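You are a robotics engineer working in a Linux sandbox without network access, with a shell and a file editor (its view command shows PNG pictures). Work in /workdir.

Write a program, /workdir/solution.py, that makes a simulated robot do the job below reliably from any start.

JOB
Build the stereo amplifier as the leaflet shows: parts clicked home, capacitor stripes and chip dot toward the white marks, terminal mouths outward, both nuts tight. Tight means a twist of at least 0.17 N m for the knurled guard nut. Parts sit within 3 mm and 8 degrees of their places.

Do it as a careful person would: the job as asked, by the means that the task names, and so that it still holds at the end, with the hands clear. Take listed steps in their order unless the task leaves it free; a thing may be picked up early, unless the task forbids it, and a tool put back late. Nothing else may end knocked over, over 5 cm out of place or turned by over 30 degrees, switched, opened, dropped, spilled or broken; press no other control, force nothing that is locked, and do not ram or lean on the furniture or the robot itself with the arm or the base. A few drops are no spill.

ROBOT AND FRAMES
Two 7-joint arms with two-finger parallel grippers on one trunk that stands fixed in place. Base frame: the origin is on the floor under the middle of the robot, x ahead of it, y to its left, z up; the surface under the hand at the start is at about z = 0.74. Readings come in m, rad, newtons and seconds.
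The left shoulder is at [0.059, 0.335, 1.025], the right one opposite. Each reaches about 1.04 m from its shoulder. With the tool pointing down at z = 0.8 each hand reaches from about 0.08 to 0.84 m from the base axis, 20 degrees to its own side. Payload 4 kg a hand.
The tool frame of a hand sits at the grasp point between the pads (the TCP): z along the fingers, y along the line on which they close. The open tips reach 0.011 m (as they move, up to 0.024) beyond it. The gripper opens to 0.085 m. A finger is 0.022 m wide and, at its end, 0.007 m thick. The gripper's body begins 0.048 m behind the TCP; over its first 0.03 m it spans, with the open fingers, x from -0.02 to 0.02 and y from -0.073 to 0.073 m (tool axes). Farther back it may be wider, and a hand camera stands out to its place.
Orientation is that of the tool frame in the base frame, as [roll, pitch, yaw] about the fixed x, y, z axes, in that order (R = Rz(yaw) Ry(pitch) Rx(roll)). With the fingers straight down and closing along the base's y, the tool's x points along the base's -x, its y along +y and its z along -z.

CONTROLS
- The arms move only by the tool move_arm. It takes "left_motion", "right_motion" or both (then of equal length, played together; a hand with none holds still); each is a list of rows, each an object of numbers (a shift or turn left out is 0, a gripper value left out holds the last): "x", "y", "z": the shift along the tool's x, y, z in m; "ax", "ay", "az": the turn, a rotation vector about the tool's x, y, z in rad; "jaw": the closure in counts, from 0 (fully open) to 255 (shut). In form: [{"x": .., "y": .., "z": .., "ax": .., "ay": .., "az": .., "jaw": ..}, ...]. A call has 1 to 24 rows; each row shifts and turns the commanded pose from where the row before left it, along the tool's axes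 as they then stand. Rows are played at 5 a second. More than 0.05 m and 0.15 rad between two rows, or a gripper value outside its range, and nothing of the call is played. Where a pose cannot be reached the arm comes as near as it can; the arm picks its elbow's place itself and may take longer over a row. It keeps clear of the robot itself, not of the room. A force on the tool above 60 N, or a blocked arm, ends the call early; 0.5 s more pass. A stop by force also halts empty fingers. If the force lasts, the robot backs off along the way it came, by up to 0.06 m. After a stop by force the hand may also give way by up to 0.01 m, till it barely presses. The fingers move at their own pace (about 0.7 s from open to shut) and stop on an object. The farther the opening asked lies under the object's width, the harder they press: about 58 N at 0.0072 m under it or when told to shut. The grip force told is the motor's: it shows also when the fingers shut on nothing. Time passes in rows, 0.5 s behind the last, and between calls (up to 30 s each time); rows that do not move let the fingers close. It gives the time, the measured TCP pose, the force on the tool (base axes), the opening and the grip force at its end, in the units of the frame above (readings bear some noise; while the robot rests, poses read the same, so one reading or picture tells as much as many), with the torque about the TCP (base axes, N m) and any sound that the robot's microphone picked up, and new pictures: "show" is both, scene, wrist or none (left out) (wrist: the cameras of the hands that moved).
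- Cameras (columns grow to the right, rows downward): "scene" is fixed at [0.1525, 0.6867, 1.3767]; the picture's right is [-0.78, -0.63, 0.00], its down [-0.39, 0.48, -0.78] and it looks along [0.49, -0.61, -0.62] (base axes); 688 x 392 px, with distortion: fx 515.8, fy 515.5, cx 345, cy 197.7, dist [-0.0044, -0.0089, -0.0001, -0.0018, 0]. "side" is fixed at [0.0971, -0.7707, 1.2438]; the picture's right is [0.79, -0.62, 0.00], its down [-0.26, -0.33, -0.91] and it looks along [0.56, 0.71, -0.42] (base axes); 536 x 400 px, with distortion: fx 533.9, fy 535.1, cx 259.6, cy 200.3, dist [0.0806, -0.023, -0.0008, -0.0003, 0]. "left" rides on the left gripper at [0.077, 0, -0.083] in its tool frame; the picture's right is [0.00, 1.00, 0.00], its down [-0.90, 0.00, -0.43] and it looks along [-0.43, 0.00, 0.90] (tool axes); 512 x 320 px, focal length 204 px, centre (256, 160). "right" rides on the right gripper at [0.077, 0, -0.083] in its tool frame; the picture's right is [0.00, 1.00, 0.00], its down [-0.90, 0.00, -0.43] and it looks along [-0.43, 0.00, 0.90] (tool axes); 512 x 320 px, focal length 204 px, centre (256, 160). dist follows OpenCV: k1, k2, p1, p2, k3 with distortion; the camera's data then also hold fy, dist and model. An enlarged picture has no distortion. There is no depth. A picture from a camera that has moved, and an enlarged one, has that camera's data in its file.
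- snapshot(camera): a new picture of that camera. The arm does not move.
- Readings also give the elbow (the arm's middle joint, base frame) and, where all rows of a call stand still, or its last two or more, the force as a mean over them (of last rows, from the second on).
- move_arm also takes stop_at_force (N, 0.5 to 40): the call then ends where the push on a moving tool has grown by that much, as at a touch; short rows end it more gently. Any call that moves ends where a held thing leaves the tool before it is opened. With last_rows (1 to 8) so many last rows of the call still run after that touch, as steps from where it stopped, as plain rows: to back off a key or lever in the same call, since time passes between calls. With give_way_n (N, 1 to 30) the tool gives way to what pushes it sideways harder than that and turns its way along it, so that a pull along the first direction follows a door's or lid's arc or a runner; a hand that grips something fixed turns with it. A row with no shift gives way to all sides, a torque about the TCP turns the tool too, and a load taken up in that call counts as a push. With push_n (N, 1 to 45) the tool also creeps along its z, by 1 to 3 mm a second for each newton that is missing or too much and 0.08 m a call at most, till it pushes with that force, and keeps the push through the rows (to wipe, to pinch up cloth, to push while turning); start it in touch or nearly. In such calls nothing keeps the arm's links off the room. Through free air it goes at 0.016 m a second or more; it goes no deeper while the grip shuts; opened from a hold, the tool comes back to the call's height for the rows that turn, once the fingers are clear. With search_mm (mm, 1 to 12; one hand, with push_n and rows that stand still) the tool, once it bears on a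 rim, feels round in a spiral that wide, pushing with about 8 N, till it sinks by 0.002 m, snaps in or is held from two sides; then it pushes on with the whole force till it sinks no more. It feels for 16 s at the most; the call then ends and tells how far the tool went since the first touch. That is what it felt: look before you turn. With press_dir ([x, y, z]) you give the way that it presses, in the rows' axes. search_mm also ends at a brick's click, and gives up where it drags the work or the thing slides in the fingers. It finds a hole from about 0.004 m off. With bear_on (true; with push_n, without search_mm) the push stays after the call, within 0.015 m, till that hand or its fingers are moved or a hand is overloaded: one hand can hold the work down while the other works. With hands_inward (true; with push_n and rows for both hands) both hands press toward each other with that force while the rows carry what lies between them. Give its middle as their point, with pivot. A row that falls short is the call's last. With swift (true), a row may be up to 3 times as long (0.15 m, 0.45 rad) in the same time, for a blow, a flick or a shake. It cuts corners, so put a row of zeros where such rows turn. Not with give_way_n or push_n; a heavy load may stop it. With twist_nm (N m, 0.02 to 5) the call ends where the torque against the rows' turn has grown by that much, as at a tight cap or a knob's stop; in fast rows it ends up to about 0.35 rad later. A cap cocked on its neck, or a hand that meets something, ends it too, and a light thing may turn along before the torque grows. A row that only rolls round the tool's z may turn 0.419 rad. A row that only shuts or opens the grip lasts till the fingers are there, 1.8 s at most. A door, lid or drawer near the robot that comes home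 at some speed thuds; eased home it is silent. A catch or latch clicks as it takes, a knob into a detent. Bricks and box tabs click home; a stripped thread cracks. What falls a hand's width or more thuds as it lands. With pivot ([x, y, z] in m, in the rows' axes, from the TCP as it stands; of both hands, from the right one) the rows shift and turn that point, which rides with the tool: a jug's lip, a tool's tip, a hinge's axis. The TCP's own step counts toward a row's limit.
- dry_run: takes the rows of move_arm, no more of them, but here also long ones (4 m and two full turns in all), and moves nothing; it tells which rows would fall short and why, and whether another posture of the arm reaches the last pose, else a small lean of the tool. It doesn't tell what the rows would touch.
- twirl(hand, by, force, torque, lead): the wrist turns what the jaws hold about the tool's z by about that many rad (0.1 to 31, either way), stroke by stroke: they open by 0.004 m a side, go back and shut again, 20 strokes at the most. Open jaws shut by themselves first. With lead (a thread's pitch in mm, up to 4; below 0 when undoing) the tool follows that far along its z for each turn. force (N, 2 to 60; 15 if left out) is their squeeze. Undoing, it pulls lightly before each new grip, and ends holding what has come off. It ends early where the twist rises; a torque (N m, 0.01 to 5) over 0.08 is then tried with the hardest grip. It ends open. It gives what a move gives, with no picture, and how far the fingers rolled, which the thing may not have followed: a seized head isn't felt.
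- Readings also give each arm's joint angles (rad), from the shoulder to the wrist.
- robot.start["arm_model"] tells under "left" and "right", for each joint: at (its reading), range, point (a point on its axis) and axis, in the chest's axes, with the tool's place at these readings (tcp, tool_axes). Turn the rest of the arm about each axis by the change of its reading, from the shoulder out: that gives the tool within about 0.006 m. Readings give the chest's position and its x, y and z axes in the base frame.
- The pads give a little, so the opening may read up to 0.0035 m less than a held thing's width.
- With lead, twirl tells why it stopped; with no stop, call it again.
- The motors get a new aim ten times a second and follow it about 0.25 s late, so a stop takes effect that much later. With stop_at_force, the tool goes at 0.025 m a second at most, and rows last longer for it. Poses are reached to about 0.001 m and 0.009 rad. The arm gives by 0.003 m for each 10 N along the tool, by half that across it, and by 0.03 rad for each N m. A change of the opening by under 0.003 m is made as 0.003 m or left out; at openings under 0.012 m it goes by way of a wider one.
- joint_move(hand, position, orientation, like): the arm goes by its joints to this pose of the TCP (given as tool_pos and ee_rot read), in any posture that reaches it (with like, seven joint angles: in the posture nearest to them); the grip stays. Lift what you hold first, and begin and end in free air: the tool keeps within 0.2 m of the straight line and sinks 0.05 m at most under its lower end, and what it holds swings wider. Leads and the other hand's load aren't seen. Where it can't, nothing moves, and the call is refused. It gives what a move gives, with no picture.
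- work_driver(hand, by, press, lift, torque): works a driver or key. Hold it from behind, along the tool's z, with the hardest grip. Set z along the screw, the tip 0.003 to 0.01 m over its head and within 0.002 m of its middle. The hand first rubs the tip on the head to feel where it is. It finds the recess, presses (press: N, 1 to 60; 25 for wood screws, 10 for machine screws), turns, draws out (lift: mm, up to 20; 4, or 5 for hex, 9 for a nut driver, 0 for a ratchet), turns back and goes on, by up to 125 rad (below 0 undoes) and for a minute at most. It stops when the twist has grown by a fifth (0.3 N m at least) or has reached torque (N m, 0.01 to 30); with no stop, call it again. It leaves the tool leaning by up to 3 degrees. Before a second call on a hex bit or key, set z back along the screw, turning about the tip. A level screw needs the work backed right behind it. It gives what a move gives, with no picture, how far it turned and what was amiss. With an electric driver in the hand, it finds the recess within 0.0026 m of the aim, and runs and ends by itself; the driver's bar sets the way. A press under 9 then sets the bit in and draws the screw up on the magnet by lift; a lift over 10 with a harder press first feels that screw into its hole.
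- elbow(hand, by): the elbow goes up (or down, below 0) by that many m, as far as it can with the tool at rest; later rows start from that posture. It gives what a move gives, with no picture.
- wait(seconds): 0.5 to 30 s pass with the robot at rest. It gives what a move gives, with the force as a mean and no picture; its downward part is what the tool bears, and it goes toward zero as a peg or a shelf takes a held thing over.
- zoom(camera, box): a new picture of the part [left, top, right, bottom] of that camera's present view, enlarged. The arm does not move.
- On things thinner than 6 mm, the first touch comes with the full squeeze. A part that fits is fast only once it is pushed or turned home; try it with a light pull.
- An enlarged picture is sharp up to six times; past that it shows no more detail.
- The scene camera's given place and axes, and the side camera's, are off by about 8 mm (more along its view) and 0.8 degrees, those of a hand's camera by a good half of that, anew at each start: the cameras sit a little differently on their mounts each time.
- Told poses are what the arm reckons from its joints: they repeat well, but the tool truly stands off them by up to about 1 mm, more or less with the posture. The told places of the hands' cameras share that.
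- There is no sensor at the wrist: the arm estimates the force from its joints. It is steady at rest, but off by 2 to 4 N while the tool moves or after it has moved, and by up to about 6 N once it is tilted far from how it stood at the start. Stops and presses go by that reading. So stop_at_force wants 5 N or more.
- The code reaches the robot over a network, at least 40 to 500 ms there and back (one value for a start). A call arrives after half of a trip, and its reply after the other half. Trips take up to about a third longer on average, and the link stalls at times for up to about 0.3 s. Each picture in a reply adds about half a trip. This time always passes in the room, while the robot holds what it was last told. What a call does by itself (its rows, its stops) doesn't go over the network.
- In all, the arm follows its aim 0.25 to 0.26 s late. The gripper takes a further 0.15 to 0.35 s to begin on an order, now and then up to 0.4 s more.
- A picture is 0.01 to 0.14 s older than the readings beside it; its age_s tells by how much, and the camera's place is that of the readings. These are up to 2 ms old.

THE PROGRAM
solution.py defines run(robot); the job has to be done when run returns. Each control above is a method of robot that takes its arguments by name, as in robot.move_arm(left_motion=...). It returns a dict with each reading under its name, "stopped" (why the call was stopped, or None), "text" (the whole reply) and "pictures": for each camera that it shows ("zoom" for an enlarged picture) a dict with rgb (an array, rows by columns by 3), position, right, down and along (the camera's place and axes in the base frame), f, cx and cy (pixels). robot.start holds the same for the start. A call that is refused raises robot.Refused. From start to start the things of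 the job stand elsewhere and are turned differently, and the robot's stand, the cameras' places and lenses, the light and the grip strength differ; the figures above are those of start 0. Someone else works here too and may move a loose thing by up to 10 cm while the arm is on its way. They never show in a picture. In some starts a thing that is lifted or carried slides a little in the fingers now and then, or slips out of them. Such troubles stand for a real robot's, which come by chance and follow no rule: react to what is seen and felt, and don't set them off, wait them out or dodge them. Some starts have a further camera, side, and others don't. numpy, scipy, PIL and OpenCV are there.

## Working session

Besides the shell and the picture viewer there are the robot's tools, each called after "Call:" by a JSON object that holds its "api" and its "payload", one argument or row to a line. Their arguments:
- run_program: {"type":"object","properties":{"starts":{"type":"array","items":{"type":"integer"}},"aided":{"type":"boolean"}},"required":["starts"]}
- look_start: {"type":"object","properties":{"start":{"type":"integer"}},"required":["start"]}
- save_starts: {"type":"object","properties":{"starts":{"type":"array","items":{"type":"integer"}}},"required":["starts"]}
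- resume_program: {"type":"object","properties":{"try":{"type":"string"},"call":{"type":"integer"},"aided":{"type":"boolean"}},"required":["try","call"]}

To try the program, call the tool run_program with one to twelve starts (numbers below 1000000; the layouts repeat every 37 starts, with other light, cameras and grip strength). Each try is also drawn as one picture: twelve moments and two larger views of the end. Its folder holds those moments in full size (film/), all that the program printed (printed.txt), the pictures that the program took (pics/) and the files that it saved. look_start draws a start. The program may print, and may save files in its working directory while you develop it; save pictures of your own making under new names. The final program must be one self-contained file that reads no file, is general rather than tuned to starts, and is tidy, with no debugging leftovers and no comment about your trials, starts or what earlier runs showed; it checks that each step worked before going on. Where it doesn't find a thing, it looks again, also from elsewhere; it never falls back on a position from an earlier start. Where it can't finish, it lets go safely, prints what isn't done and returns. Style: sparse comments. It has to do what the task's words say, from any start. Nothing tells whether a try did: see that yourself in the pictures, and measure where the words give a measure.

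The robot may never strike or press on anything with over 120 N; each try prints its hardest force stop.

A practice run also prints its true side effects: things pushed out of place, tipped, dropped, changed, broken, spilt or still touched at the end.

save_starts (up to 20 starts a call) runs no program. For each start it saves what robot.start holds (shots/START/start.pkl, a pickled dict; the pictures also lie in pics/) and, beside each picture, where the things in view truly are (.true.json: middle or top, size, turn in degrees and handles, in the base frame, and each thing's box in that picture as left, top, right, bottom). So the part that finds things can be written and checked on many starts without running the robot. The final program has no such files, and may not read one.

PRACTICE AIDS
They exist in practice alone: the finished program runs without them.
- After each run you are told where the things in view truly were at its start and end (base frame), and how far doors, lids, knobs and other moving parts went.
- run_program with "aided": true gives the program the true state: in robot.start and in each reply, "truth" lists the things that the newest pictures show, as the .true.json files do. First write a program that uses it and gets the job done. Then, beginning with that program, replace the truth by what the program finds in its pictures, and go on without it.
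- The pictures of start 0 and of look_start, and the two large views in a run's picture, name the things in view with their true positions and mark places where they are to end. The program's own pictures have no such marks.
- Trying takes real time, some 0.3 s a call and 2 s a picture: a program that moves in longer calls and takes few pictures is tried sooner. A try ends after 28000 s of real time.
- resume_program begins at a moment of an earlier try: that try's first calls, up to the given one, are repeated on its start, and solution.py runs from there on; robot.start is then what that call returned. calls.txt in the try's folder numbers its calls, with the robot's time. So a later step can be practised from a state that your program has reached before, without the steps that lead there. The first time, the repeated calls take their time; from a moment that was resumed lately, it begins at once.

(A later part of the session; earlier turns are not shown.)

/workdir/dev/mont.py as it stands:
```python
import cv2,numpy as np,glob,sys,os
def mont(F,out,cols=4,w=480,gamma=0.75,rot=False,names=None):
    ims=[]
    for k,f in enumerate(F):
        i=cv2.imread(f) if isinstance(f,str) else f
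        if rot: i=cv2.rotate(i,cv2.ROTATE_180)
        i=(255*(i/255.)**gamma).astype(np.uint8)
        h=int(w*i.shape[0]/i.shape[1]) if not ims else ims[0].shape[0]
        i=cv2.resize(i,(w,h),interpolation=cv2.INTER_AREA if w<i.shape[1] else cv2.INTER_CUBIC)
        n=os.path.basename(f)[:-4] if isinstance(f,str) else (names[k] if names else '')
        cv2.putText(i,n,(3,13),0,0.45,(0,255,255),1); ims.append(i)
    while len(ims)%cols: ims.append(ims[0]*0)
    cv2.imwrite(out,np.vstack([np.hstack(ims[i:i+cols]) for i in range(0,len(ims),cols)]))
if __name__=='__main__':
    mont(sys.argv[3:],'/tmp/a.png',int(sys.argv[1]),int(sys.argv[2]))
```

```bash
cd /workdir; cat src/a_geometry.py src/c_fit.py; sed -n 1,121p src/b_shapes.py
```

```text
"""Builds the stereo amplifier of the leaflet with two arms and their hand cameras."""
import contextlib
import functools
import itertools
import re
from collections import namedtuple

import cv2
import numpy as np
from scipy.optimize import least_squares
from scipy.spatial.transform import Rotation

MM = 1e-3
DEG = np.pi / 180
EX, EY, EZ = np.eye(3)
HANDS = ("left", "right")


# ---------------------------------------------------------------- geometry

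def unit(v):
    return v / np.maximum(np.linalg.norm(v, axis=-1, keepdims=True), 1e-12)


def turn(vector):
    return cv2.Rodrigues(np.asarray(vector, float))[0]


def turn_vector(R):
    return Rotation.from_matrix(R).as_rotvec()


def turn_onto(a, b):
    """The shortest turn that takes direction a to direction b."""
    axis = np.cross(a, b)
    if np.linalg.norm(axis) < 1e-9:
        axis = np.cross(a, EX if abs(a[0]) < 0.9 else EY)
    return turn(unit(axis) * angle(a, b))


def angle(a, b):
    return float(np.arccos(np.clip(np.dot(unit(a), unit(b)), -1, 1)))


def frame(R=np.eye(3), p=(0, 0, 0)):
    T = np.zeros(np.broadcast_shapes(np.shape(R)[:-2], np.shape(p)[:-1]) + (4, 4))
    T[..., :3, :3], T[..., :3, 3], T[..., 3, 3] = R, p, 1
    return T


def inverse(T):
    return frame(T[:3, :3].T, -T[:3, :3].T @ T[:3, 3])


def apply(T, points):
    """The points under a pose, or under each of a stack of poses."""
    return np.asarray(points) @ np.swapaxes(T[..., :3, :3], -1, -2) + (T[:3, 3] if T.ndim == 2 else T[:, None, :3, 3])


def shifted(T, shift):
    return frame(T[..., :3, :3], T[..., :3, 3] + shift)


def lifted(T, height):
    return shifted(T, EZ * height)


def nudged(T, step):
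    """T after a shift step[:3] and a turn step[3:] in its own axes."""
    return T @ frame(turn(step[3:]), step[:3])


def gap(A, B):
    """The step that takes A to B, as nudged() wants it."""
    D = inverse(A) @ B
    return np.r_[D[:3, 3], turn_vector(D[:3, :3])]


def spin(yaw):
    return turn(EZ * yaw)


def heading(azimuth, zenith=np.pi / 2):
    return np.array([np.cos(azimuth) * np.sin(zenith), np.sin(azimuth) * np.sin(zenith), np.cos(zenith)])


def directions(count):
    k = np.arange(count) + 0.5
    return heading(k * np.pi * (1 + 5 ** 0.5), np.arccos(1 - 2 * k / count)).T


HERE = np.eye(4)
NOTHING = np.zeros((0, 3))
DOWN = np.diag([-1.0, 1.0, -1.0])


def oblong(width, depth, x=0.0, y=0.0):
    return np.array([[1, -1], [1, 1], [-1, 1], [-1, -1]]) * [width / 2, depth / 2] + [x, y]


def circle(radius, x=0.0, y=0.0, corners=24):
    a = (np.arange(corners) + 0.5) * 2 * np.pi / corners
    return np.c_[np.cos(a), np.sin(a)] * radius * 2 / (1 + np.cos(np.pi / corners)) + [x, y]


def inside(outline, points):
    """Which of the plane points lie in a convex outline."""
    side = np.roll(outline, -1, 0) - outline
    d = points[:, None] - outline
    cross = side[:, 0] * d[..., 1] - side[:, 1] * d[..., 0]
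    return (cross >= 0).all(1) | (cross <= 0).all(1)


class Shape:
    """Convex solids with flat marks on them; built in mm, kept in m."""

    def __init__(self):
        self.solids, self.faces, self.marks, self.lines, self.corners = [], [], [], [], []

    def prism(self, outline, z0, z1, paint, top=None, taper=None, traced="bst"):
        """traced names the edges to look for in pictures: bottom, sides, top."""
        n = len(outline)
        low = np.c_[outline, np.full(n, z0)] * MM
        high = np.c_[outline if taper is None else taper, np.full(n, z1)] * MM
        normals = unit(np.cross(np.roll(low, -1, 0) - low, high - low))
        for i in range(n):
            j = (i + 1) % n
            self.faces.append((np.array([low[i], low[j], high[j], high[i]]), normals[i], paint))
            if "b" in traced:
                self.lines.append((low[i], low[j], normals[i], -EZ, False))
            if "t" in traced:
                self.lines.append((high[i], high[j], normals[i], EZ, False))
            if "s" in traced:
                self.lines.append((low[j], high[j], normals[i], normals[j], n > 8))
        self.faces += [(low, -EZ, paint), (high, EZ, top or paint)]
        keep = slice(None, None, 2 if n > 12 else 1)
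        offsets = np.r_[(normals * low).sum(1)[keep], -z0 * MM, z1 * MM]
        self.solids.append((np.vstack([normals[keep], -EZ, EZ]), offsets - (n > 12) * 0.04 * np.ptp(low[:, 0])))
        self.corners.append(np.vstack([low, high]))
        return self

    def mark(self, outline, axis, level, paint, facing=1, traced=True):
        """A patch in the plane where coordinate `axis` equals level."""
        points = np.insert(np.asarray(outline, float), axis, level, axis=1) * MM
        normal = np.eye(3)[axis] * facing
        self.marks.append((np.delete(points, axis, 1), axis, level * MM, normal, paint))
        if traced:
            self.lines += [(a, b, normal, normal, False) for a, b in zip(points, np.roll(points, -1, 0))]
        return self

    def finish(self, spacing=1.2):
        rows = []
        for a, b, n1, n2, smooth in self.lines:
            count = max(1, int(np.linalg.norm(b - a) / (spacing * MM)))
            rows += [np.r_[a + (b - a) * (k + 0.5) / count, unit(b - a), n1, n2, smooth] for k in range(count)]
        rows = np.array(rows).reshape(-1, 13)
        self.edge, self.tangent, self.side1, self.side2 = np.split(rows[:, :12], 4, axis=1)
        self.smooth, self.printed = rows[:, 12] > 0, (self.side1 == self.side2).all(1)
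        self.hull = np.vstack(self.corners)
        self.low, self.high = self.hull.min(0), self.hull.max(0)
        self.middle = (self.low + self.high) / 2
        self.radius = np.linalg.norm(self.hull - self.middle, axis=1).max()
        return self

    def skin(self):
        """Points all over the surface, away from its edges, with their normals and paints."""
        rows = []
        for corners, normal, paint in self.faces:
            axes = np.array([unit(corners[1] - corners[0]), np.cross(normal, unit(corners[1] - corners[0]))])
            flat = (corners - corners.mean(0)) @ axes.T
            counts = np.maximum((np.ptp(flat, axis=0) - 2.6 * MM) // (3 * MM), 0)
            grid = np.stack(np.meshgrid(*(np.arange(-n, n + 1) * 1.5 * MM for n in counts)), -1).reshape(-1, 2)
            points = corners.mean(0) + grid[inside(flat * (1 - 1.3 * MM / np.abs(flat).max(0)).clip(0.1), grid)] @ axes
            paints = np.full(len(points), paint, object)
            for outline, axis, level, facing, mark_paint in self.marks:
                if facing @ normal > 0.6:
                    on, middle = np.abs(points[:, axis] - level) < 3 * MM, outline.mean(0)
                    for grow, new in ((1.2 * MM, None), (-0.6 * MM, mark_paint)):
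                        rim = middle + (outline - middle) * (1 + grow / np.abs(outline - middle).max(0))
                        paints[on & inside(rim, np.delete(points, axis, 1))] = new
            rows += [(point, normal, paint) for point, paint in zip(points, paints) if paint]
        return tuple(np.array(column) for column in zip(*rows))

    def hides(self, points, eye, margin=-0.1 * MM):
        """Which points the solids hide from the eye; both in the shape's frame."""
        hidden = np.zeros(len(points), bool)
        for normals, offsets in self.solids:
            start = points @ normals.T - offsets - margin
            rate = (eye - points) @ normals.T
            cut = -start / np.where(np.abs(rate) < 1e-12, 1e-12, rate)
            enter = np.where(rate < 0, cut, 0).max(1)
            leave = np.where(rate >= 0, cut, 1).min(1)
            hidden |= enter < leave
        return hidden

    def visible_edges(self, eye):
        """Indices of the edge points seen from the eye, and which of them are outline."""
        ray = unit(eye - self.edge)
        a, b = (ray * self.side1).sum(1), (ray * self.side2).sum(1)
        outline = (a > 0) != (b > 0)
        index = np.flatnonzero(outline | ((np.minimum(a, b) > 0.08) & ~self.smooth))
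        index = index[~self.hides(self.edge[index], eye)]
        return index, outline[index]


# ---------------------------------------------------------------- pictures and edge fits

class View:
    """A picture of a hand camera, with the place that the camera was told to have."""

    def __init__(self, picture, hand=None, opening=None):
        self.rgb = np.asarray(picture["rgb"])
        self.f = float(picture["f"])
        self.centre = np.array([picture["cx"], picture["cy"]]) - 0.5
        self.size = np.array(self.rgb.shape[1::-1])
        axes = np.stack([picture["right"], picture["down"], picture["along"]], 1)
        self.told = frame(Rotation.from_matrix(axes).as_matrix(), picture["position"])
        self.pose = self.told
        self.hand, self.opening = hand, opening
        self.screens = []

    @property
    def pixels(self):
        return np.stack(np.meshgrid(*map(np.arange, self.size)), -1)

    def slopes(self):
        """The picture's slopes to the right and downward, in units of the faintest edge that counts."""
        image = cv2.GaussianBlur(self.rgb.astype(np.float32), (0, 0), 0.9)
        gx, gy = (cv2.Sobel(image, -1, dx, 1 - dx, scale=1 / 8) for dx in (1, 0))
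        grain = np.median(np.sqrt((gx * gx + gy * gy).sum(2)))
        faint = float(max(1.3 * grain, 0.011 * np.percentile(image, 75), 0.25))
        return gx / faint, gy / faint

    def ridges(self):
        """The strength of the picture's edges along their crests, and the direction across them."""
        gx, gy = self.slopes
        xx, yy, xy = (cv2.GaussianBlur((a * b).sum(2), (0, 0), 0.8) for a, b in ((gx, gx), (gy, gy), (gx, gy)))
        direction, size = 0.5 * np.arctan2(2 * xy, xx - yy), np.hypot(2 * xy, xx - yy)
        pixels, step = self.pixels, np.stack([np.cos(direction), np.sin(direction)], -1)
        crest = size >= np.maximum(sample(size, pixels + step), sample(size, pixels - step))
        return crest * size / (size + 1.2), direction

    def bold(self):
        """Near 1 where the picture has a bold edge, as at print."""
        light = cv2.GaussianBlur(self.rgb.astype(np.float32).mean(2), (0, 0), 0.9)
        slope = np.hypot(*(cv2.Sobel(light, -1, dx, 1 - dx, scale=1 / 8) for dx in (1, 0)))
        ratio = (slope / np.maximum(0.07 * cv2.GaussianBlur(light, (0, 0), 4), 5 * np.median(slope) + 0.1)) ** 3
        return ratio / (1 + ratio)

    def correct(self, move):
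        self.pose, self.screens = move @ self.pose, [(shape, move @ pose) for shape, pose in self.screens]

    def project(self, points):
        local = (np.asarray(points) - self.pose[:3, 3]) @ self.pose[:3, :3]
        return self.centre + self.f * local[..., :2] / np.maximum(local[..., 2:], 1e-3)

    def onto_level(self, pixels, z):
        pixels = np.asarray(pixels, float)
        rays = np.concatenate([(pixels - self.centre) / self.f, np.ones_like(pixels[..., :1])], -1) @ self.pose[:3, :3].T
        return self.pose[:3, 3] + rays * (z - self.pose[2, 3]) / np.minimum(rays[..., 2:], -1e-3)

    def scale(self, point):
        """Pixels per metre at a point."""
        return self.f / max((point - self.pose[:3, 3]) @ self.pose[:3, 2], 1e-3)

    def shows(self, points, border=3, screens=()):
        """Which points lie in the picture with no known thing before them."""
        pixels = self.project(points)
        seen = ((pixels > border) & (pixels < self.size - 1 - border)).all(-1)
        for shape, pose in [*self.screens, *screens]:
            back = inverse(pose)
            seen[seen] = ~shape.hides(apply(back, points[seen]), apply(back, self.pose[:3, 3]), 0.3 * MM)
        return seen

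    def silhouette(self, shape, pose=HERE, grow=0):
        mask = np.zeros(self.size[::-1], np.uint8)
        for corners in shape.corners:
            local = apply(inverse(self.pose) @ pose, corners)
            near = local[:, 2] < 0.02
            a, b = (local[pick].reshape(-1, 3) for pick in np.meshgrid(np.flatnonzero(near), np.flatnonzero(~near)))
            local = np.vstack([local[~near], a + (b - a) * (0.02 - a[:, 2:]) / (b[:, 2:] - a[:, 2:])])
            if len(local):
                pixels = self.centre + self.f * local[:, :2] / local[:, 2:]
                cv2.fillConvexPoly(mask, cv2.convexHull(np.rint(np.clip(pixels, -3e4, 3e4)).astype(np.int32)), 1)
        return cv2.dilate(mask, disc(grow)) > 0


def disc(radius):
    return cv2.getStructuringElement(cv2.MORPH_ELLIPSE, (2 * int(radius) + 1,) * 2)


def sample(image, pixels):
    pixels = np.asarray(pixels, np.float32)
    return cv2.remap(image, pixels[..., 0], pixels[..., 1], cv2.INTER_LINEAR, borderMode=cv2.BORDER_REPLICATE)


class Edges:
    """The visible edge points of a shape in a view, each matched to an edge in the picture."""

    def __init__(self, view, shape, pose, reach, screens=()):
        index, outline = shape.visible_edges(apply(inverse(pose), view.pose[:3, 3]))
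        seen = view.shows(apply(pose, shape.edge[index]), screens=screens)
        self.view, self.index, self.outline = view, index[seen], outline[seen]
        self.points = shape.edge[self.index]
        self.normals = self.found = np.zeros((0, 2))
        self.strength = self.scale = np.zeros(0)
        if len(self.points):
            self.match(pose, shape.tangent[self.index], reach)

    def match(self, pose, tangents, reach):
        view = self.view
        world = apply(pose, self.points)
        pixels = view.project(world)
        along = unit(view.project(apply(pose, self.points + tangents * 1e-4)) - pixels)
        self.normals = along @ np.array([[0.0, 1.0], [-1.0, 0.0]])
        self.scale = view.f / np.maximum((world - view.pose[:3, 3]) @ view.pose[:3, 2], 1e-2)
        span = max(2.0, reach * np.median(self.scale))
        steps = np.arange(-np.ceil(span) - 1, np.ceil(span) + 2)
        at = pixels[:, None] + steps[:, None] * self.normals[:, None]
        gx, gy = (sum(sample(image, at + k * along[:, None]) for k in (-2, 0, 2)) / 3 for image in view.slopes)
        nx, ny = self.normals[:, 0, None, None], self.normals[:, 1, None, None]
        across = np.linalg.norm(gx * nx + gy * ny, axis=2)
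        clean = np.maximum(across - np.linalg.norm(gy * nx - gx * ny, axis=2), 0)[:, 1:-1]
        before, here, after = across[:, :-2], across[:, 1:-1], across[:, 2:]
        strength = np.where((here >= before) & (here > after), clean ** 2 / (clean ** 2 + 1), 0)
        best = (strength * (35 + clean) * np.exp(-(steps[1:-1] / span) ** 2)).argmax(1)
        pick = np.arange(len(best)), best
        bend = np.minimum(before[pick] - 2 * here[pick] + after[pick], -1e-6)
        offset = steps[1:-1][best] + np.clip(0.5 * (before[pick] - after[pick]) / bend, -0.5, 0.5)
        self.found = pixels + offset[:, None] * self.normals
        self.strength = strength[pick]

    def misses(self, pose):
        """How far each matched edge lies from the shape's, in m at the shape."""
        pixels = self.view.project(apply(pose, self.points))
        return ((self.found - pixels) * self.normals).sum(1) / self.scale

    def rates(self, pose):
        """How the edges move in the picture with a step of the shape."""
        relative = inverse(self.view.pose) @ pose
        local = apply(relative, self.points)
        way = np.c_[self.normals, -(self.normals * local[:, :2]).sum(1) / np.maximum(local[:, 2], 1e-2)]
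        own = way @ relative[:3, :3]
        return np.c_[own, np.cross(self.points, own)]

    def weights(self, misses, tolerance):
        tolerance = np.maximum(tolerance, 0.6 / self.scale)
        return self.strength / (1 + (misses / tolerance) ** 2) ** 2 / (0.2 * MM) ** 2

    def support(self, pose, tolerance=0.35 * MM):
        tolerance = np.maximum(tolerance, 1.2 / self.scale)
        return self.strength * np.exp(-0.5 * (self.misses(pose) / tolerance) ** 2)


def stiffness(shift, tilt):
    return np.diag(1 / np.r_[np.broadcast_to(shift, 3), np.broadcast_to(tilt, 3)] ** 2)


Fit = namedtuple("Fit", "pose support matches")


def fit(views, shape, pose, reaches=(2, 1.2, 0.8, 0.5), prior=None, screens=(), slack=1e-6):
    """Moves the shape till its edges lie on those of the views.

    prior is (pose, stiffness); slack is about how far each camera may stand off its told place.
    """
    offsets = np.zeros((len(views), 3))
    for reach in reaches:
        matches = [Edges(view, shape, shifted(pose, offset), reach * MM, screens) for view, offset in zip(views, offsets)]
        for tolerance in (0.8, 0.5, 0.35):
            H, g = np.eye(6 + offsets.size) / slack ** 2, np.r_[np.zeros(6), -offsets.ravel() / slack ** 2]
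            H[:6, :6] = stiffness(2 * MM, 0.15)
            if prior is not None:
                H[:6, :6] += prior[1]
                g[:6] += prior[1] @ gap(pose, prior[0])
            for k, (edges, offset) in enumerate(zip(matches, offsets)):
                J, misses = edges.rates(shifted(pose, offset)), edges.misses(shifted(pose, offset))
                J, own = np.c_[J, J[:, :3] @ pose[:3, :3].T], np.r_[:6, 6 + 3 * k:9 + 3 * k]
                w = edges.weights(misses, reach * MM * tolerance)
                H[np.ix_(own, own)] += J.T @ (J * w[:, None])
                g[own] += J.T @ (w * misses)
            step = np.linalg.solve(H, g)
            pose, offsets = nudged(pose, step[:6]), offsets + step[6:].reshape(-1, 3)
    matches = [(edges, shifted(pose, offset)) for edges, offset in zip(matches, offsets)]
    support = np.concatenate([edges.support(seen) for edges, seen in matches])
    return Fit(pose, float(support.sum() / max(len(support), 20)), matches)


# ---------------------------------------------------------------- the hand

SHUT, WIDE = 0.0, 0.085
FINGER = 11 * MM
CAMERA = frame(np.array([[0, -0.9028, -0.43], [1, 0, 0], [0, -0.43, 0.9028]]), [0.077, 0, -0.083])


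def tip_depth(opening):
    """How far the finger tips reach beyond the TCP."""
    return np.sqrt(0.05715 ** 2 - (opening / 2 - 0.006) ** 2) - 0.03285


def hand_boxes(opening):
    """Low and high corners of boxes round the hand's half on the +y side; the pad comes first."""
    t, h = tip_depth(opening) / MM, opening / 2 / MM
    boxes = np.array([
        (-11, h, t - 38, 11, h + 7.2, t), (-8, h + 7, t - 38, 8, h + 13, t - 7),
        (-19.5, h - 2, t - 52, 19.5, h + 19, t - 37), (-14, h + 10, t - 62, 14, h + 31, t - 42),
        (-20, -1, -95, 20, max(62, h + 31), t - 60), (-38, -1, -160, 38, 43, -88),
        (-45, -1, -330, 45, 45, -150), (70, -1, -114, 108, 17, -76), (38, -1, -125, 80, 8, -92),
        (-60, -1, -122, -38, 18, -80), (38, -1, -185, 88, 47, -142)]) * MM
    return boxes[:, :3], boxes[:, 3:]


@functools.lru_cache(None)
def hand_points(millimetres):
    """Points along the fingers' edges, and over the rest of the hand, at that opening."""
    clouds = []
    for k, (low, high) in enumerate(zip(*hand_boxes(millimetres * MM))):
        spacing = (3.2 if k < 2 else 15 if high[2] > -0.14 else 22) * MM
        axes = [np.linspace(a, b, int((b - a) / spacing) + 2) for a, b in zip(low, high)]
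        grid = np.stack(np.meshgrid(*axes), -1).reshape(-1, 3)
        faces = ((grid == low) | (grid == high)).sum(1)
        grid = grid[(faces > (k < 2)) & (grid[:, 1] > 0)]
        clouds.append(np.vstack([grid, grid * [1, -1, 1]]))
    return np.vstack(clouds[:2]), np.vstack(clouds[2:])


def hand_screen(opening):
    """What of the hand can get before its own camera."""
    shape = Shape()
    for low, high in list(zip(*hand_boxes(opening)))[:5]:
        (x, y, _), (width, depth, _) = (low + high) / 2 / MM, (high - low) / MM
        for side in (1, -1):
            shape.prism(oblong(width, depth, x, side * y), low[2] / MM, high[2] / MM, "black", traced="")
    return shape


def pad_shape(opening):
    """The pads' light front faces and far edges, on which a hand camera is calibrated."""
    shape, t, h = Shape(), tip_depth(opening) / MM, opening / 2 / MM
    for side in (1, -1):
        shape.mark(oblong(5.05, 34, side * (h + 4.0), t - 20.2), 0, 11, "grey")
        shape.lines.append((*np.array([[-11, side * h, t - 5], [-11, side * h, t - 36]]) * MM, EX, EX, False))
    shape.corners.append(np.zeros((1, 3)))
    return shape.finish(1.0)


# ---------------------------------------------------------------- the kit, in mm from the middle of the board's face

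BOARD_SIZE = 150, 216
TABLE, MAT = -28 * MM, -20 * MM
POSTS, POST_TOP = ((48, 97), (48, -97)), 59
PINS, PIN_TOP = ((48, 22), (48, -22)), 26
SHAFTS, SHAFT_TOP = ((-50, 75), (-50, 25), (-50, -31)), 17
SOCKETS = (
    (48, 61, 28.1, 28.1, 5.8), (48, -61, 28.1, 28.1, 5.8), (48, 0, 21.2, 25.1, 5.8),
    (0, 43, 22.1, 22.1, 5.8), (0, -41, 22.1, 22.1, 5.8), (0, 1, 20.7, 24.0, 5.8),
    (0, -89.4, 25.5, 19.7, 5.8), (-50, -89.4, 25.5, 19.7, 5.8), (0, 85, 10.5, 24.1, 10))


def board_shape():
    shape = Shape().prism(oblong(*BOARD_SIZE), -1.6, 0, "blue", traced="t")
    for x, y, width, depth, height in SOCKETS:
        shape.prism(oblong(width, depth, x, y), 0, height, "black")
    for x, y in ((31, 61), (31, -61), (34.5, 0)):
        shape.mark(oblong(4.6, 12.5, x, y), 2, 0.3, "white")
    for k in range(17):
        shape.mark(oblong(2.2, 3.4, -30.2, 85.1 - 8.52 * k), 2, 0.6, "white")
    for (x, y), ring in zip(SHAFTS, (12.8, 12.8, 16.85)):
        shape.mark(circle(ring + 0.4, x, y), 2, 0.1, "white").mark(circle(ring - 0.4, x, y), 2, 0.1, "blue")
        shape.prism(oblong(12.7, 11.7, x, y), 0, 5.6, "silver", traced="t")
        shape.prism(circle(3, x, y, 12), 5.6, SHAFT_TOP, "silver", traced="s")
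    for spots, radius, top in ((POSTS, 2.2, POST_TOP), (PINS, 1.5, PIN_TOP)):
        for x, y in spots:
            shape.prism(circle(radius, x, y, 12), 0, top, "silver", traced="s")
    return shape.finish(1.5)


BOARD = board_shape()
BOARD_RIM = Shape().prism(oblong(*BOARD_SIZE), -1.6, 0, "blue", traced="t").finish(2.5)


def blocks(*outlines_and_tops):
    shape = Shape()
    for outline, top in outlines_and_tops:
        shape.prism(outline, MAT / MM, top, "grey", traced="")
    return shape.finish()


CHASSIS = blocks((oblong(160, 318, 0, 46), -9), (circle(37.5, 0, 163), 26), (circle(6, 0, 163, 8), 30),
                 (oblong(16, 10, -18, 104), 3), (oblong(22, 20, -15, 119), 12))
HOLDERS = blocks((oblong(56, 11, 135, 106), -8), (oblong(56, 11, 135, -14), -8), (oblong(12, 27, 35, 381), -8),
                 *((circle(2.2, 114, y, 8), -7) for y in (-170, -230, -290)), (circle(5, 163, 403, 8), -19.5))


def leaflet_shape():
    """A wedge from the leaflet's foot to the wall, traced on the sheet's rim."""
    shape = Shape().prism(oblong(180, 421, 90), 0, 258, "white", taper=oblong(30, 421, 165), traced="")
    rim, normal, _ = shape.faces[2]
    shape.lines += [(a, b, normal, normal, False) for a, b in zip(rim, np.roll(rim, -1, 0))]
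    return shape.finish(6)


LEAFLET = leaflet_shape()
MAT_SHAPE = Shape().prism(oblong(270, 738, 40, 46), TABLE / MM, MAT / MM, "mat").finish(4)
WALL, SHELF = 0.375, 0.56
```

```bash
cd /workdir; sed -n 190,289p src/b_shapes.py; cat dev/sv.py dev/dv.py; cat dev/t_log.py src/t_log.py 2>/dev/null; ls runs | tail -15; ls runs/019_start16 | head -30
```

```text
    return bored(shape.prism(circle(radius), 15.45, 16.65, None, "plain", circle(radius - 0.95), "t"), 3, 0)


# Two faces of a block on which the pads can close along an axis; the pads stay above the floor.
Side = namedtuple("Side", "axis section bottom top floor", defaults=[-np.inf])


def box_sides(width, depth, bottom, top):
    return [Side(axis, (width, depth), bottom, top) for axis in range(3)]


def barrel_side(diameter, bottom, top, axis=0, floor=-np.inf):
    return Side(axis, np.roll([diameter, 3], axis), bottom, top, floor)


class Kind:
    """A kind of part.

    It looks alike every 1/folds of a turn about its z; round ones have 0 folds. It may be put down with one of the ups
    pointing up. Its place begins at the height of the rim. The hand that puts it there may lean by so many degrees, need
    not go the last short mm, and pushes with so many newtons; 0 is for parts that don't click. Till it is home it may
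    tip by wobble degrees.
    """

    def __init__(self, name, shape, folds, tint, places, sides, ups=None, reversible=False, lean=60, short=0, rim=5.8, push=25,
                 wobble=6):
        self.name, self.shape, self.folds, self.tint, self.reversible = name, shape, folds, np.array(tint), reversible
        self.places = [frame(p=np.array(place) * MM) for place in places]
        self.sides, self.ups = sides, FACES if ups is None else ups
        self.lean, self.short, self.rim, self.push, self.wobble = lean * DEG, short * MM, rim * MM, push, wobble * DEG

    def off_tint(self, tints):
        """How far tints are from the part's own, which glare washes out."""
        depth = np.clip(tints @ self.tint / (self.tint @ self.tint), 0.55, 1.2)
        return np.linalg.norm(tints - depth[..., None] * self.tint, axis=-1)

    def twins(self):
        """The moves that leave the part looking the same."""
        folds, middle = self.folds or 24, self.shape.middle
        turns = [spin(2 * np.pi * k / folds) @ flip for flip in (np.eye(3), DOWN)[:1 + self.reversible] for k in range(folds)]
        return np.array([frame(R, middle - R @ middle) for R in turns])

    def turns(self, ups, step):
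        """The orientations in which one of the directions of the part points up."""
        kept, turns = [], []
        for up in ups:
            if not kept or (self.twins[:, :3, :3] @ up @ np.transpose(kept)).max() < np.cos(0.7 * step):
                kept.append(up)
                span = 2 * np.pi if abs(up[2]) < 0.999 else 2 * np.pi / self.folds if self.folds else 0
                turns += [spin(yaw) @ turn_onto(up, EZ) for yaw in np.linspace(0, span, int(span / step) + 1, endpoint=False)]
        return turns

    def rests(self):
        return self.turns(FACES, 2.4 * MM / self.shape.radius)

    def tilts(self):
        return self.turns(directions(130), max(3.6 * MM / self.shape.radius, 0.19))

    def twin_near(self, pose, other):
        """The same pose of the part, told so that it differs least from the other."""
        poses = pose @ self.twins
        pose = poses[(poses[:, :3, :3] * other[:3, :3]).sum((1, 2)).argmax()]
        if not self.folds:
            D = pose[:3, :3].T @ other[:3, :3]
            pose = pose @ frame(spin(np.arctan2(D[1, 0] - D[0, 1], D[0, 0] + D[1, 1])))
        return pose

    def alike(self, A, B, shift, tilt):
        if np.linalg.norm(apply(A, self.shape.middle) - apply(B, self.shape.middle)) > shift:
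            return False
        return (self.twin_near(A, B)[:3, :3] * B[:3, :3]).sum() > 1 + 2 * np.cos(tilt)


NEUTRAL = 0, -0.06
UPRIGHT, SIDES = [EZ], [EX, EY, -EX, -EY]
FACES = [*UPRIGHT, *SIDES, -EZ]
RELAY = Kind("relay", lettered_box(15.15, 18.65, 15.1, (9, 15)), 2, (-0.5, 0.28), [(0, 1, 2)], box_sides(15.5, 19, 0, 15.5))
FUSE = Kind("fuse", fuse_shape(), 2, (1.26, -0.1), [(0, 85, 0.75)], box_sides(5, 19, 6.3, 18.5)[:2]
            + [Side(2, (1.5, 14), 0, 18.5)], [EX], short=4, rim=10, push=11, wobble=20)
CHIP = Kind("chip", chip_shape(), 1, NEUTRAL, [(48, 0, 2.6)], box_sides(16, 20, 0, 12.3))
TERMINAL = Kind("terminal", terminal_shape(), 1, (-0.62, -0.51), [(0, -89.4, 2), (-50, -89.4, 2)], box_sides(20, 14, 0, 18))
CHOKE = Kind("choke", lettered_box(16.65, 16.65, 13.5, (6, 6)), 4, NEUTRAL, [(0, 43, 2), (0, -41, 2)], box_sides(17, 17, 0, 14)[1:])
CAPACITOR = Kind("capacitor", capacitor_shape(), 1, NEUTRAL, [(48, 61, 2), (48, -61, 2)],
                 [barrel_side(22, 8, 33.4, axis, floor=4.5) for axis in (0, 1)] + [Side(2, (16, 16), 0, 33.8)], UPRIGHT + SIDES)
SINK = Kind("heat sink", sink_shape(), 2, (0.48, -0.94), [(48, 0, 15)], [Side(0, (30, 32), 0, 22), Side(1, (30, 32), 5, 22, 5.5)],
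            [EZ, EX], lean=30, rim=PIN_TOP, push=0)
SLEEVE = Kind("sleeve", sleeve_shape(), 0, NEUTRAL, [(x, y, 0) for x, y in POSTS],
              [barrel_side(13, 0, 41.3), Side(2, (10, 10), 0, 41.3)], [EZ, EY], reversible=True, lean=40, rim=POST_TOP, push=0)
PLATE = Kind("guard plate", plate_shape(), 2, (0.7, -0.9), [(48, 0, 42)], [Side(0, (46, 150), 0, 5)], [],
             lean=30, rim=POST_TOP, push=0)
NUT = Kind("nut", nut_shape(), 0, (0.2, -0.84), [(x, y, 46.8) for x, y in POSTS], [barrel_side(21.6, 4, 12.5)], [EZ, EY],
           lean=0, rim=POST_TOP, push=0)
VOLUME = Kind("volume knob", knob_shape(14.45), 0, NEUTRAL, [(*SHAFTS[2], 6.5)], [barrel_side(28.8, 0, 15.5)], [EZ, EY],
              lean=20, rim=SHAFT_TOP)
TONE = Kind("tone knob", knob_shape(10.5), 0, NEUTRAL, [(x, y, 6.5) for x, y in SHAFTS[:2]], [barrel_side(20.6, 0, 15.5)],
            [EZ, EY], lean=20, rim=SHAFT_TOP)
KIT = RELAY, FUSE, CHIP, TERMINAL, CHOKE, CAPACITOR, SINK, SLEEVE, PLATE, NUT, VOLUME, TONE
"""sv.py RUN name... : draw saved sight/hand/seated views with the stored pose"""
from dv import *
from mont import mont
import sys
KN={k.name:k for k in KIT}
def tile(path,r=.035):
    v=lview(path)
    if not hasattr(v,'name'): return [v.rgb[...,::-1]]
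    k=KN[v.name]; pose=v.tool@v.held if 'hand_' in path else v.held; c=apply(pose,k.shape.middle); r=max(r,1.3*k.shape.radius)
    return [cv2.resize(draw(v,I,2,(c,r),.8),(300,300),interpolation=cv2.INTER_AREA) for I in ([],[(k.shape,pose)])]
if __name__=='__main__':
    T=[];N=[]
    for a in sys.argv[1:]:
        if 'start' in a: run=a
        else:
            t=tile(f'/workdir/runs/{run}/{a}.pkl'); T+=t; N+=[run[4:]+' '+a]*len(t)
    mont(T,'/tmp/a.png',4 if T[0].shape[1]==300 else 3,300 if T[0].shape[1]==300 else 420,1,names=N)
from S import *
import pickle,glob
def load(run,n): return pickle.load(open(f'/workdir/runs/{run}/{n}.pkl','rb'))
def draw(view,items,scale=2,crop=None,gamma=1):
    im=cv2.resize((255*(view.rgb[...,::-1]/255.)**gamma).astype(np.uint8),None,fx=scale,fy=scale,interpolation=cv2.INTER_CUBIC)
    for k,(shape,pose) in enumerate(items):
        e=Edges(view,shape,pose,0.6*MM)
        if not len(e.points): continue
        for p,s in zip(view.project(apply(pose,e.points)),e.support(pose)):
            cv2.circle(im,tuple(int(x) for x in np.round(((p+.5)*scale-.5)*8)),6,(0,255,0) if s>.4 else (0,0,255),-1,cv2.LINE_AA,3)
    if crop is not None:
        c=((view.project(crop[0])+.5)*scale).astype(int); r=int(crop[1]*view.scale(crop[0])*scale)
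        im=cv2.getRectSubPix(im,(2*r,2*r),tuple(map(float,c)))
    return im
def fit_params(make,p0,groups,free,iters=(1.5,1.0,0.7,0.5,0.4,0.4),sig=2.0):
    """groups: list of [views,pose]; joint GN on params and poses"""
    p={k:v+(0.0137*(1+i%3) if k in free else 0) for i,(k,v) in enumerate(p0.items())}
    for reach in iters:
        sh=make(p); alt={}
        for k in free:
            for d in (1e-3,-1e-3):
                a=make({**p,k:p[k]+d})
                if len(a.edge)==len(sh.edge): alt[k]=(a.edge-sh.edge)/d; break
        for k in free: alt.setdefault(k,0*sh.edge)
        n=len(free); A=np.eye(n)/sig**2; b=np.zeros(n); keep=[]
        for G in groups:
            G[1]=fit(G[0],sh,G[1],(reach,),prior=G[2] if len(G)>2 else None).pose
            H=np.zeros((6+n,6+n)); g=np.zeros(6+n); H[:6,:6]+=stiffness(2*MM,.15)
            if len(G)>2: H[:6,:6]+=G[2][1]
            for v in G[0]:
                e=Edges(v,sh,G[1],reach*MM)
                if not len(e.points): continue
                J=e.rates(G[1]); J=np.c_[J,np.stack([(J[:,:3]*alt[k][e.index]).sum(1) for k in free],1)]
                w=e.weights(e.misses(G[1]),reach*MM*.5); H+=J.T@(J*w[:,None]); g+=J.T@(w*e.misses(G[1]))
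            K=np.linalg.solve(H[:6,:6],np.c_[H[:6,6:],g[:6]])
            A+=H[6:,6:]-H[6:,:6]@K[:,:-1]; b+=g[6:]-H[6:,:6]@K[:,-1]; keep.append(K)
        d=np.linalg.solve(A,b)
        for k,x in zip(free,d): p[k]+=x
        for G,K in zip(groups,keep): G[1]=nudged(G[1],K[:,-1]-K[:,:-1]@d)
    sd=np.sqrt(np.diag(np.linalg.inv(A)))
    print(' '.join(f'{k}={p[k]:.2f}'+(f'(±{s:.2f})' if s>.05 else '') for k,s in zip(free,sd)))
    return p
def lview(path):
    v=View.__new__(View); v.__dict__.update(pickle.load(open(path,'rb')))
    v.screens=[(hand_screen(v.opening),v.tool)]
    return v
def mosaic(views,x0,x1,y0,y1,z=0.742,s=1400):
    j,i=np.meshgrid(np.arange(int((y1-y0)*s)),np.arange(int((x1-x0)*s)))
    X=np.stack([x1-(i+.5)/s,y1-(j+.5)/s,0*i+z],-1); out=np.zeros(X.shape,np.uint8); best=np.full(i.shape,9.)
    for v in views:
        p=v.project(X); ok=((p>0)&(p<v.size-1)).all(-1); d=np.linalg.norm(X[...,:2]-v.pose[:2,3],axis=-1); ok&=d<best
        out[ok]=sample(v.rgb,p)[ok]; best[ok]=d[ok]
    return out[...,::-1]


import pickle, time, collections, traceback, resource
np.set_printoptions(precision=1, suppress=True, linewidth=220)
_n = collections.Counter(); _t0 = time.time(); _calls = [0]
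def log(*a):
    with open('log.txt', 'a') as f: print(f'[{time.time()-_t0:.0f}]', *(f'{x:.2f}' if isinstance(x, float) else x for x in a), file=f)
def _vd(v): return {k: x for k, x in v.__dict__.items() if k in ('rgb','f','centre','size','told','pose','hand','opening','tool','held','name')}
def keep(v, n):
    _n[n] += 1; n = f'{n}_{_n[n]:03d}'
    pickle.dump(_vd(v), open(n + '.pkl', 'wb')); return n
def extra(reply):
    return ' | '.join(l for l in reply['text'].split('\n') if not re.match(r'\s*(left_|right_|time_s|chest|(left|right) joints allow)', l))[:400].replace('the force on the tool changed by as much as was asked; the commanded pose now lies on the row\'s line, as far along as the tool got', 'touch')
def checkpoint(w, name):
    d = dict(things=[{**t.__dict__, 'kind': t.kind.name} for t in w.things if t.kind], leaflet=w.leaflet, board=w.board, clutter=np.packbits(w.clutter), active=w.active.hand,
             references=[(s, _vd(v)) for s, v in w.references] if name == 'p0' else None,
             arms=[{k: v for k, v in a.__dict__.items() if k not in ('robot', 'reply')} for a in w.arms])
    pickle.dump(d, open(name + '.ck', 'wb')); log('CKPT', name, 'time', w.active.reply['time_s'], 'cpu', time.process_time(), 'MB', resource.getrusage(0).ru_maxrss // 1024)
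def restore(robot, path):
    d = pickle.load(open(path, 'rb')); w = Assembly.__new__(Assembly); w.robot = robot; w.arms = []
    for s in d['arms']:
        a = Arm.__new__(Arm); a.__dict__.update(s); a.robot = robot; w.arms.append(a)
    w.active = w.arms[HANDS.index(d['active'])]; w.leaflet = d['leaflet']; w.board = d['board']; w.bench = bare_bench(w.leaflet); w.wary = w.jolted = False
    w.cleared = np.zeros(Relief.SIZE, np.uint8); w.clutter = np.unpackbits(d['clutter'])[:Relief.SIZE.prod()].reshape(Relief.SIZE); w.note_clutter(NOTHING)
    w.things, w.references, w.shunned, w.doubts, w.errand, w.thing = [], [], [], [], None, None
    for s, vd in pickle.load(open(re.sub(r'p\d+\.ck', 'p0.ck', path), 'rb'))['references']:
        v = View.__new__(View); v.__dict__.update(vd); v.screens = [(hand_screen(v.opening), v.tool)]; w.references.append((s, v))
    for s in d['things']:
        t = Thing(None); t.__dict__.update(s); t.kind = [k for k in KIT if k.name == s['kind']][0]; w.things.append(t)
    for a in w.arms: a.rest()
    return w
def build(w, skip=0, stop=99):
    todo = [(k, p) for k in KIT for p in k.places]
    for n, (kind, place) in list(enumerate(todo))[skip:stop]:
        w.build_in(kind, place); checkpoint(w, f'p{n + 1}')
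def finish(w):
    log('DOUBTS', w.doubts); print('doubts', w.doubts); w.clear_off(); log('END')
018_start5
018_start6
018_start9
019_start15
019_start16
019_start17
019_start19
019_start21
019_start22
019_start23
019_start25
019_start26
019_start27
019_start30
019_start31
again_001.pkl
again_002.pkl
cal_left_0_001.pkl
cal_left_1_001.pkl
cal_left_2_001.pkl
cal_left_3_001.pkl
cal_right_0_001.pkl
cal_right_1_001.pkl
cal_right_2_001.pkl
cal_right_3_001.pkl
calls.txt
close_001.pkl
close_002.pkl
close_003.pkl
close_004.pkl
close_005.pkl
close_006.pkl
close_007.pkl
close_008.pkl
close_009.pkl
close_010.pkl
close_011.pkl
close_012.pkl
close_013.pkl
close_014.pkl
close_015.pkl
close_016.pkl
close_017.pkl
close_018.pkl
close_019.pkl
```

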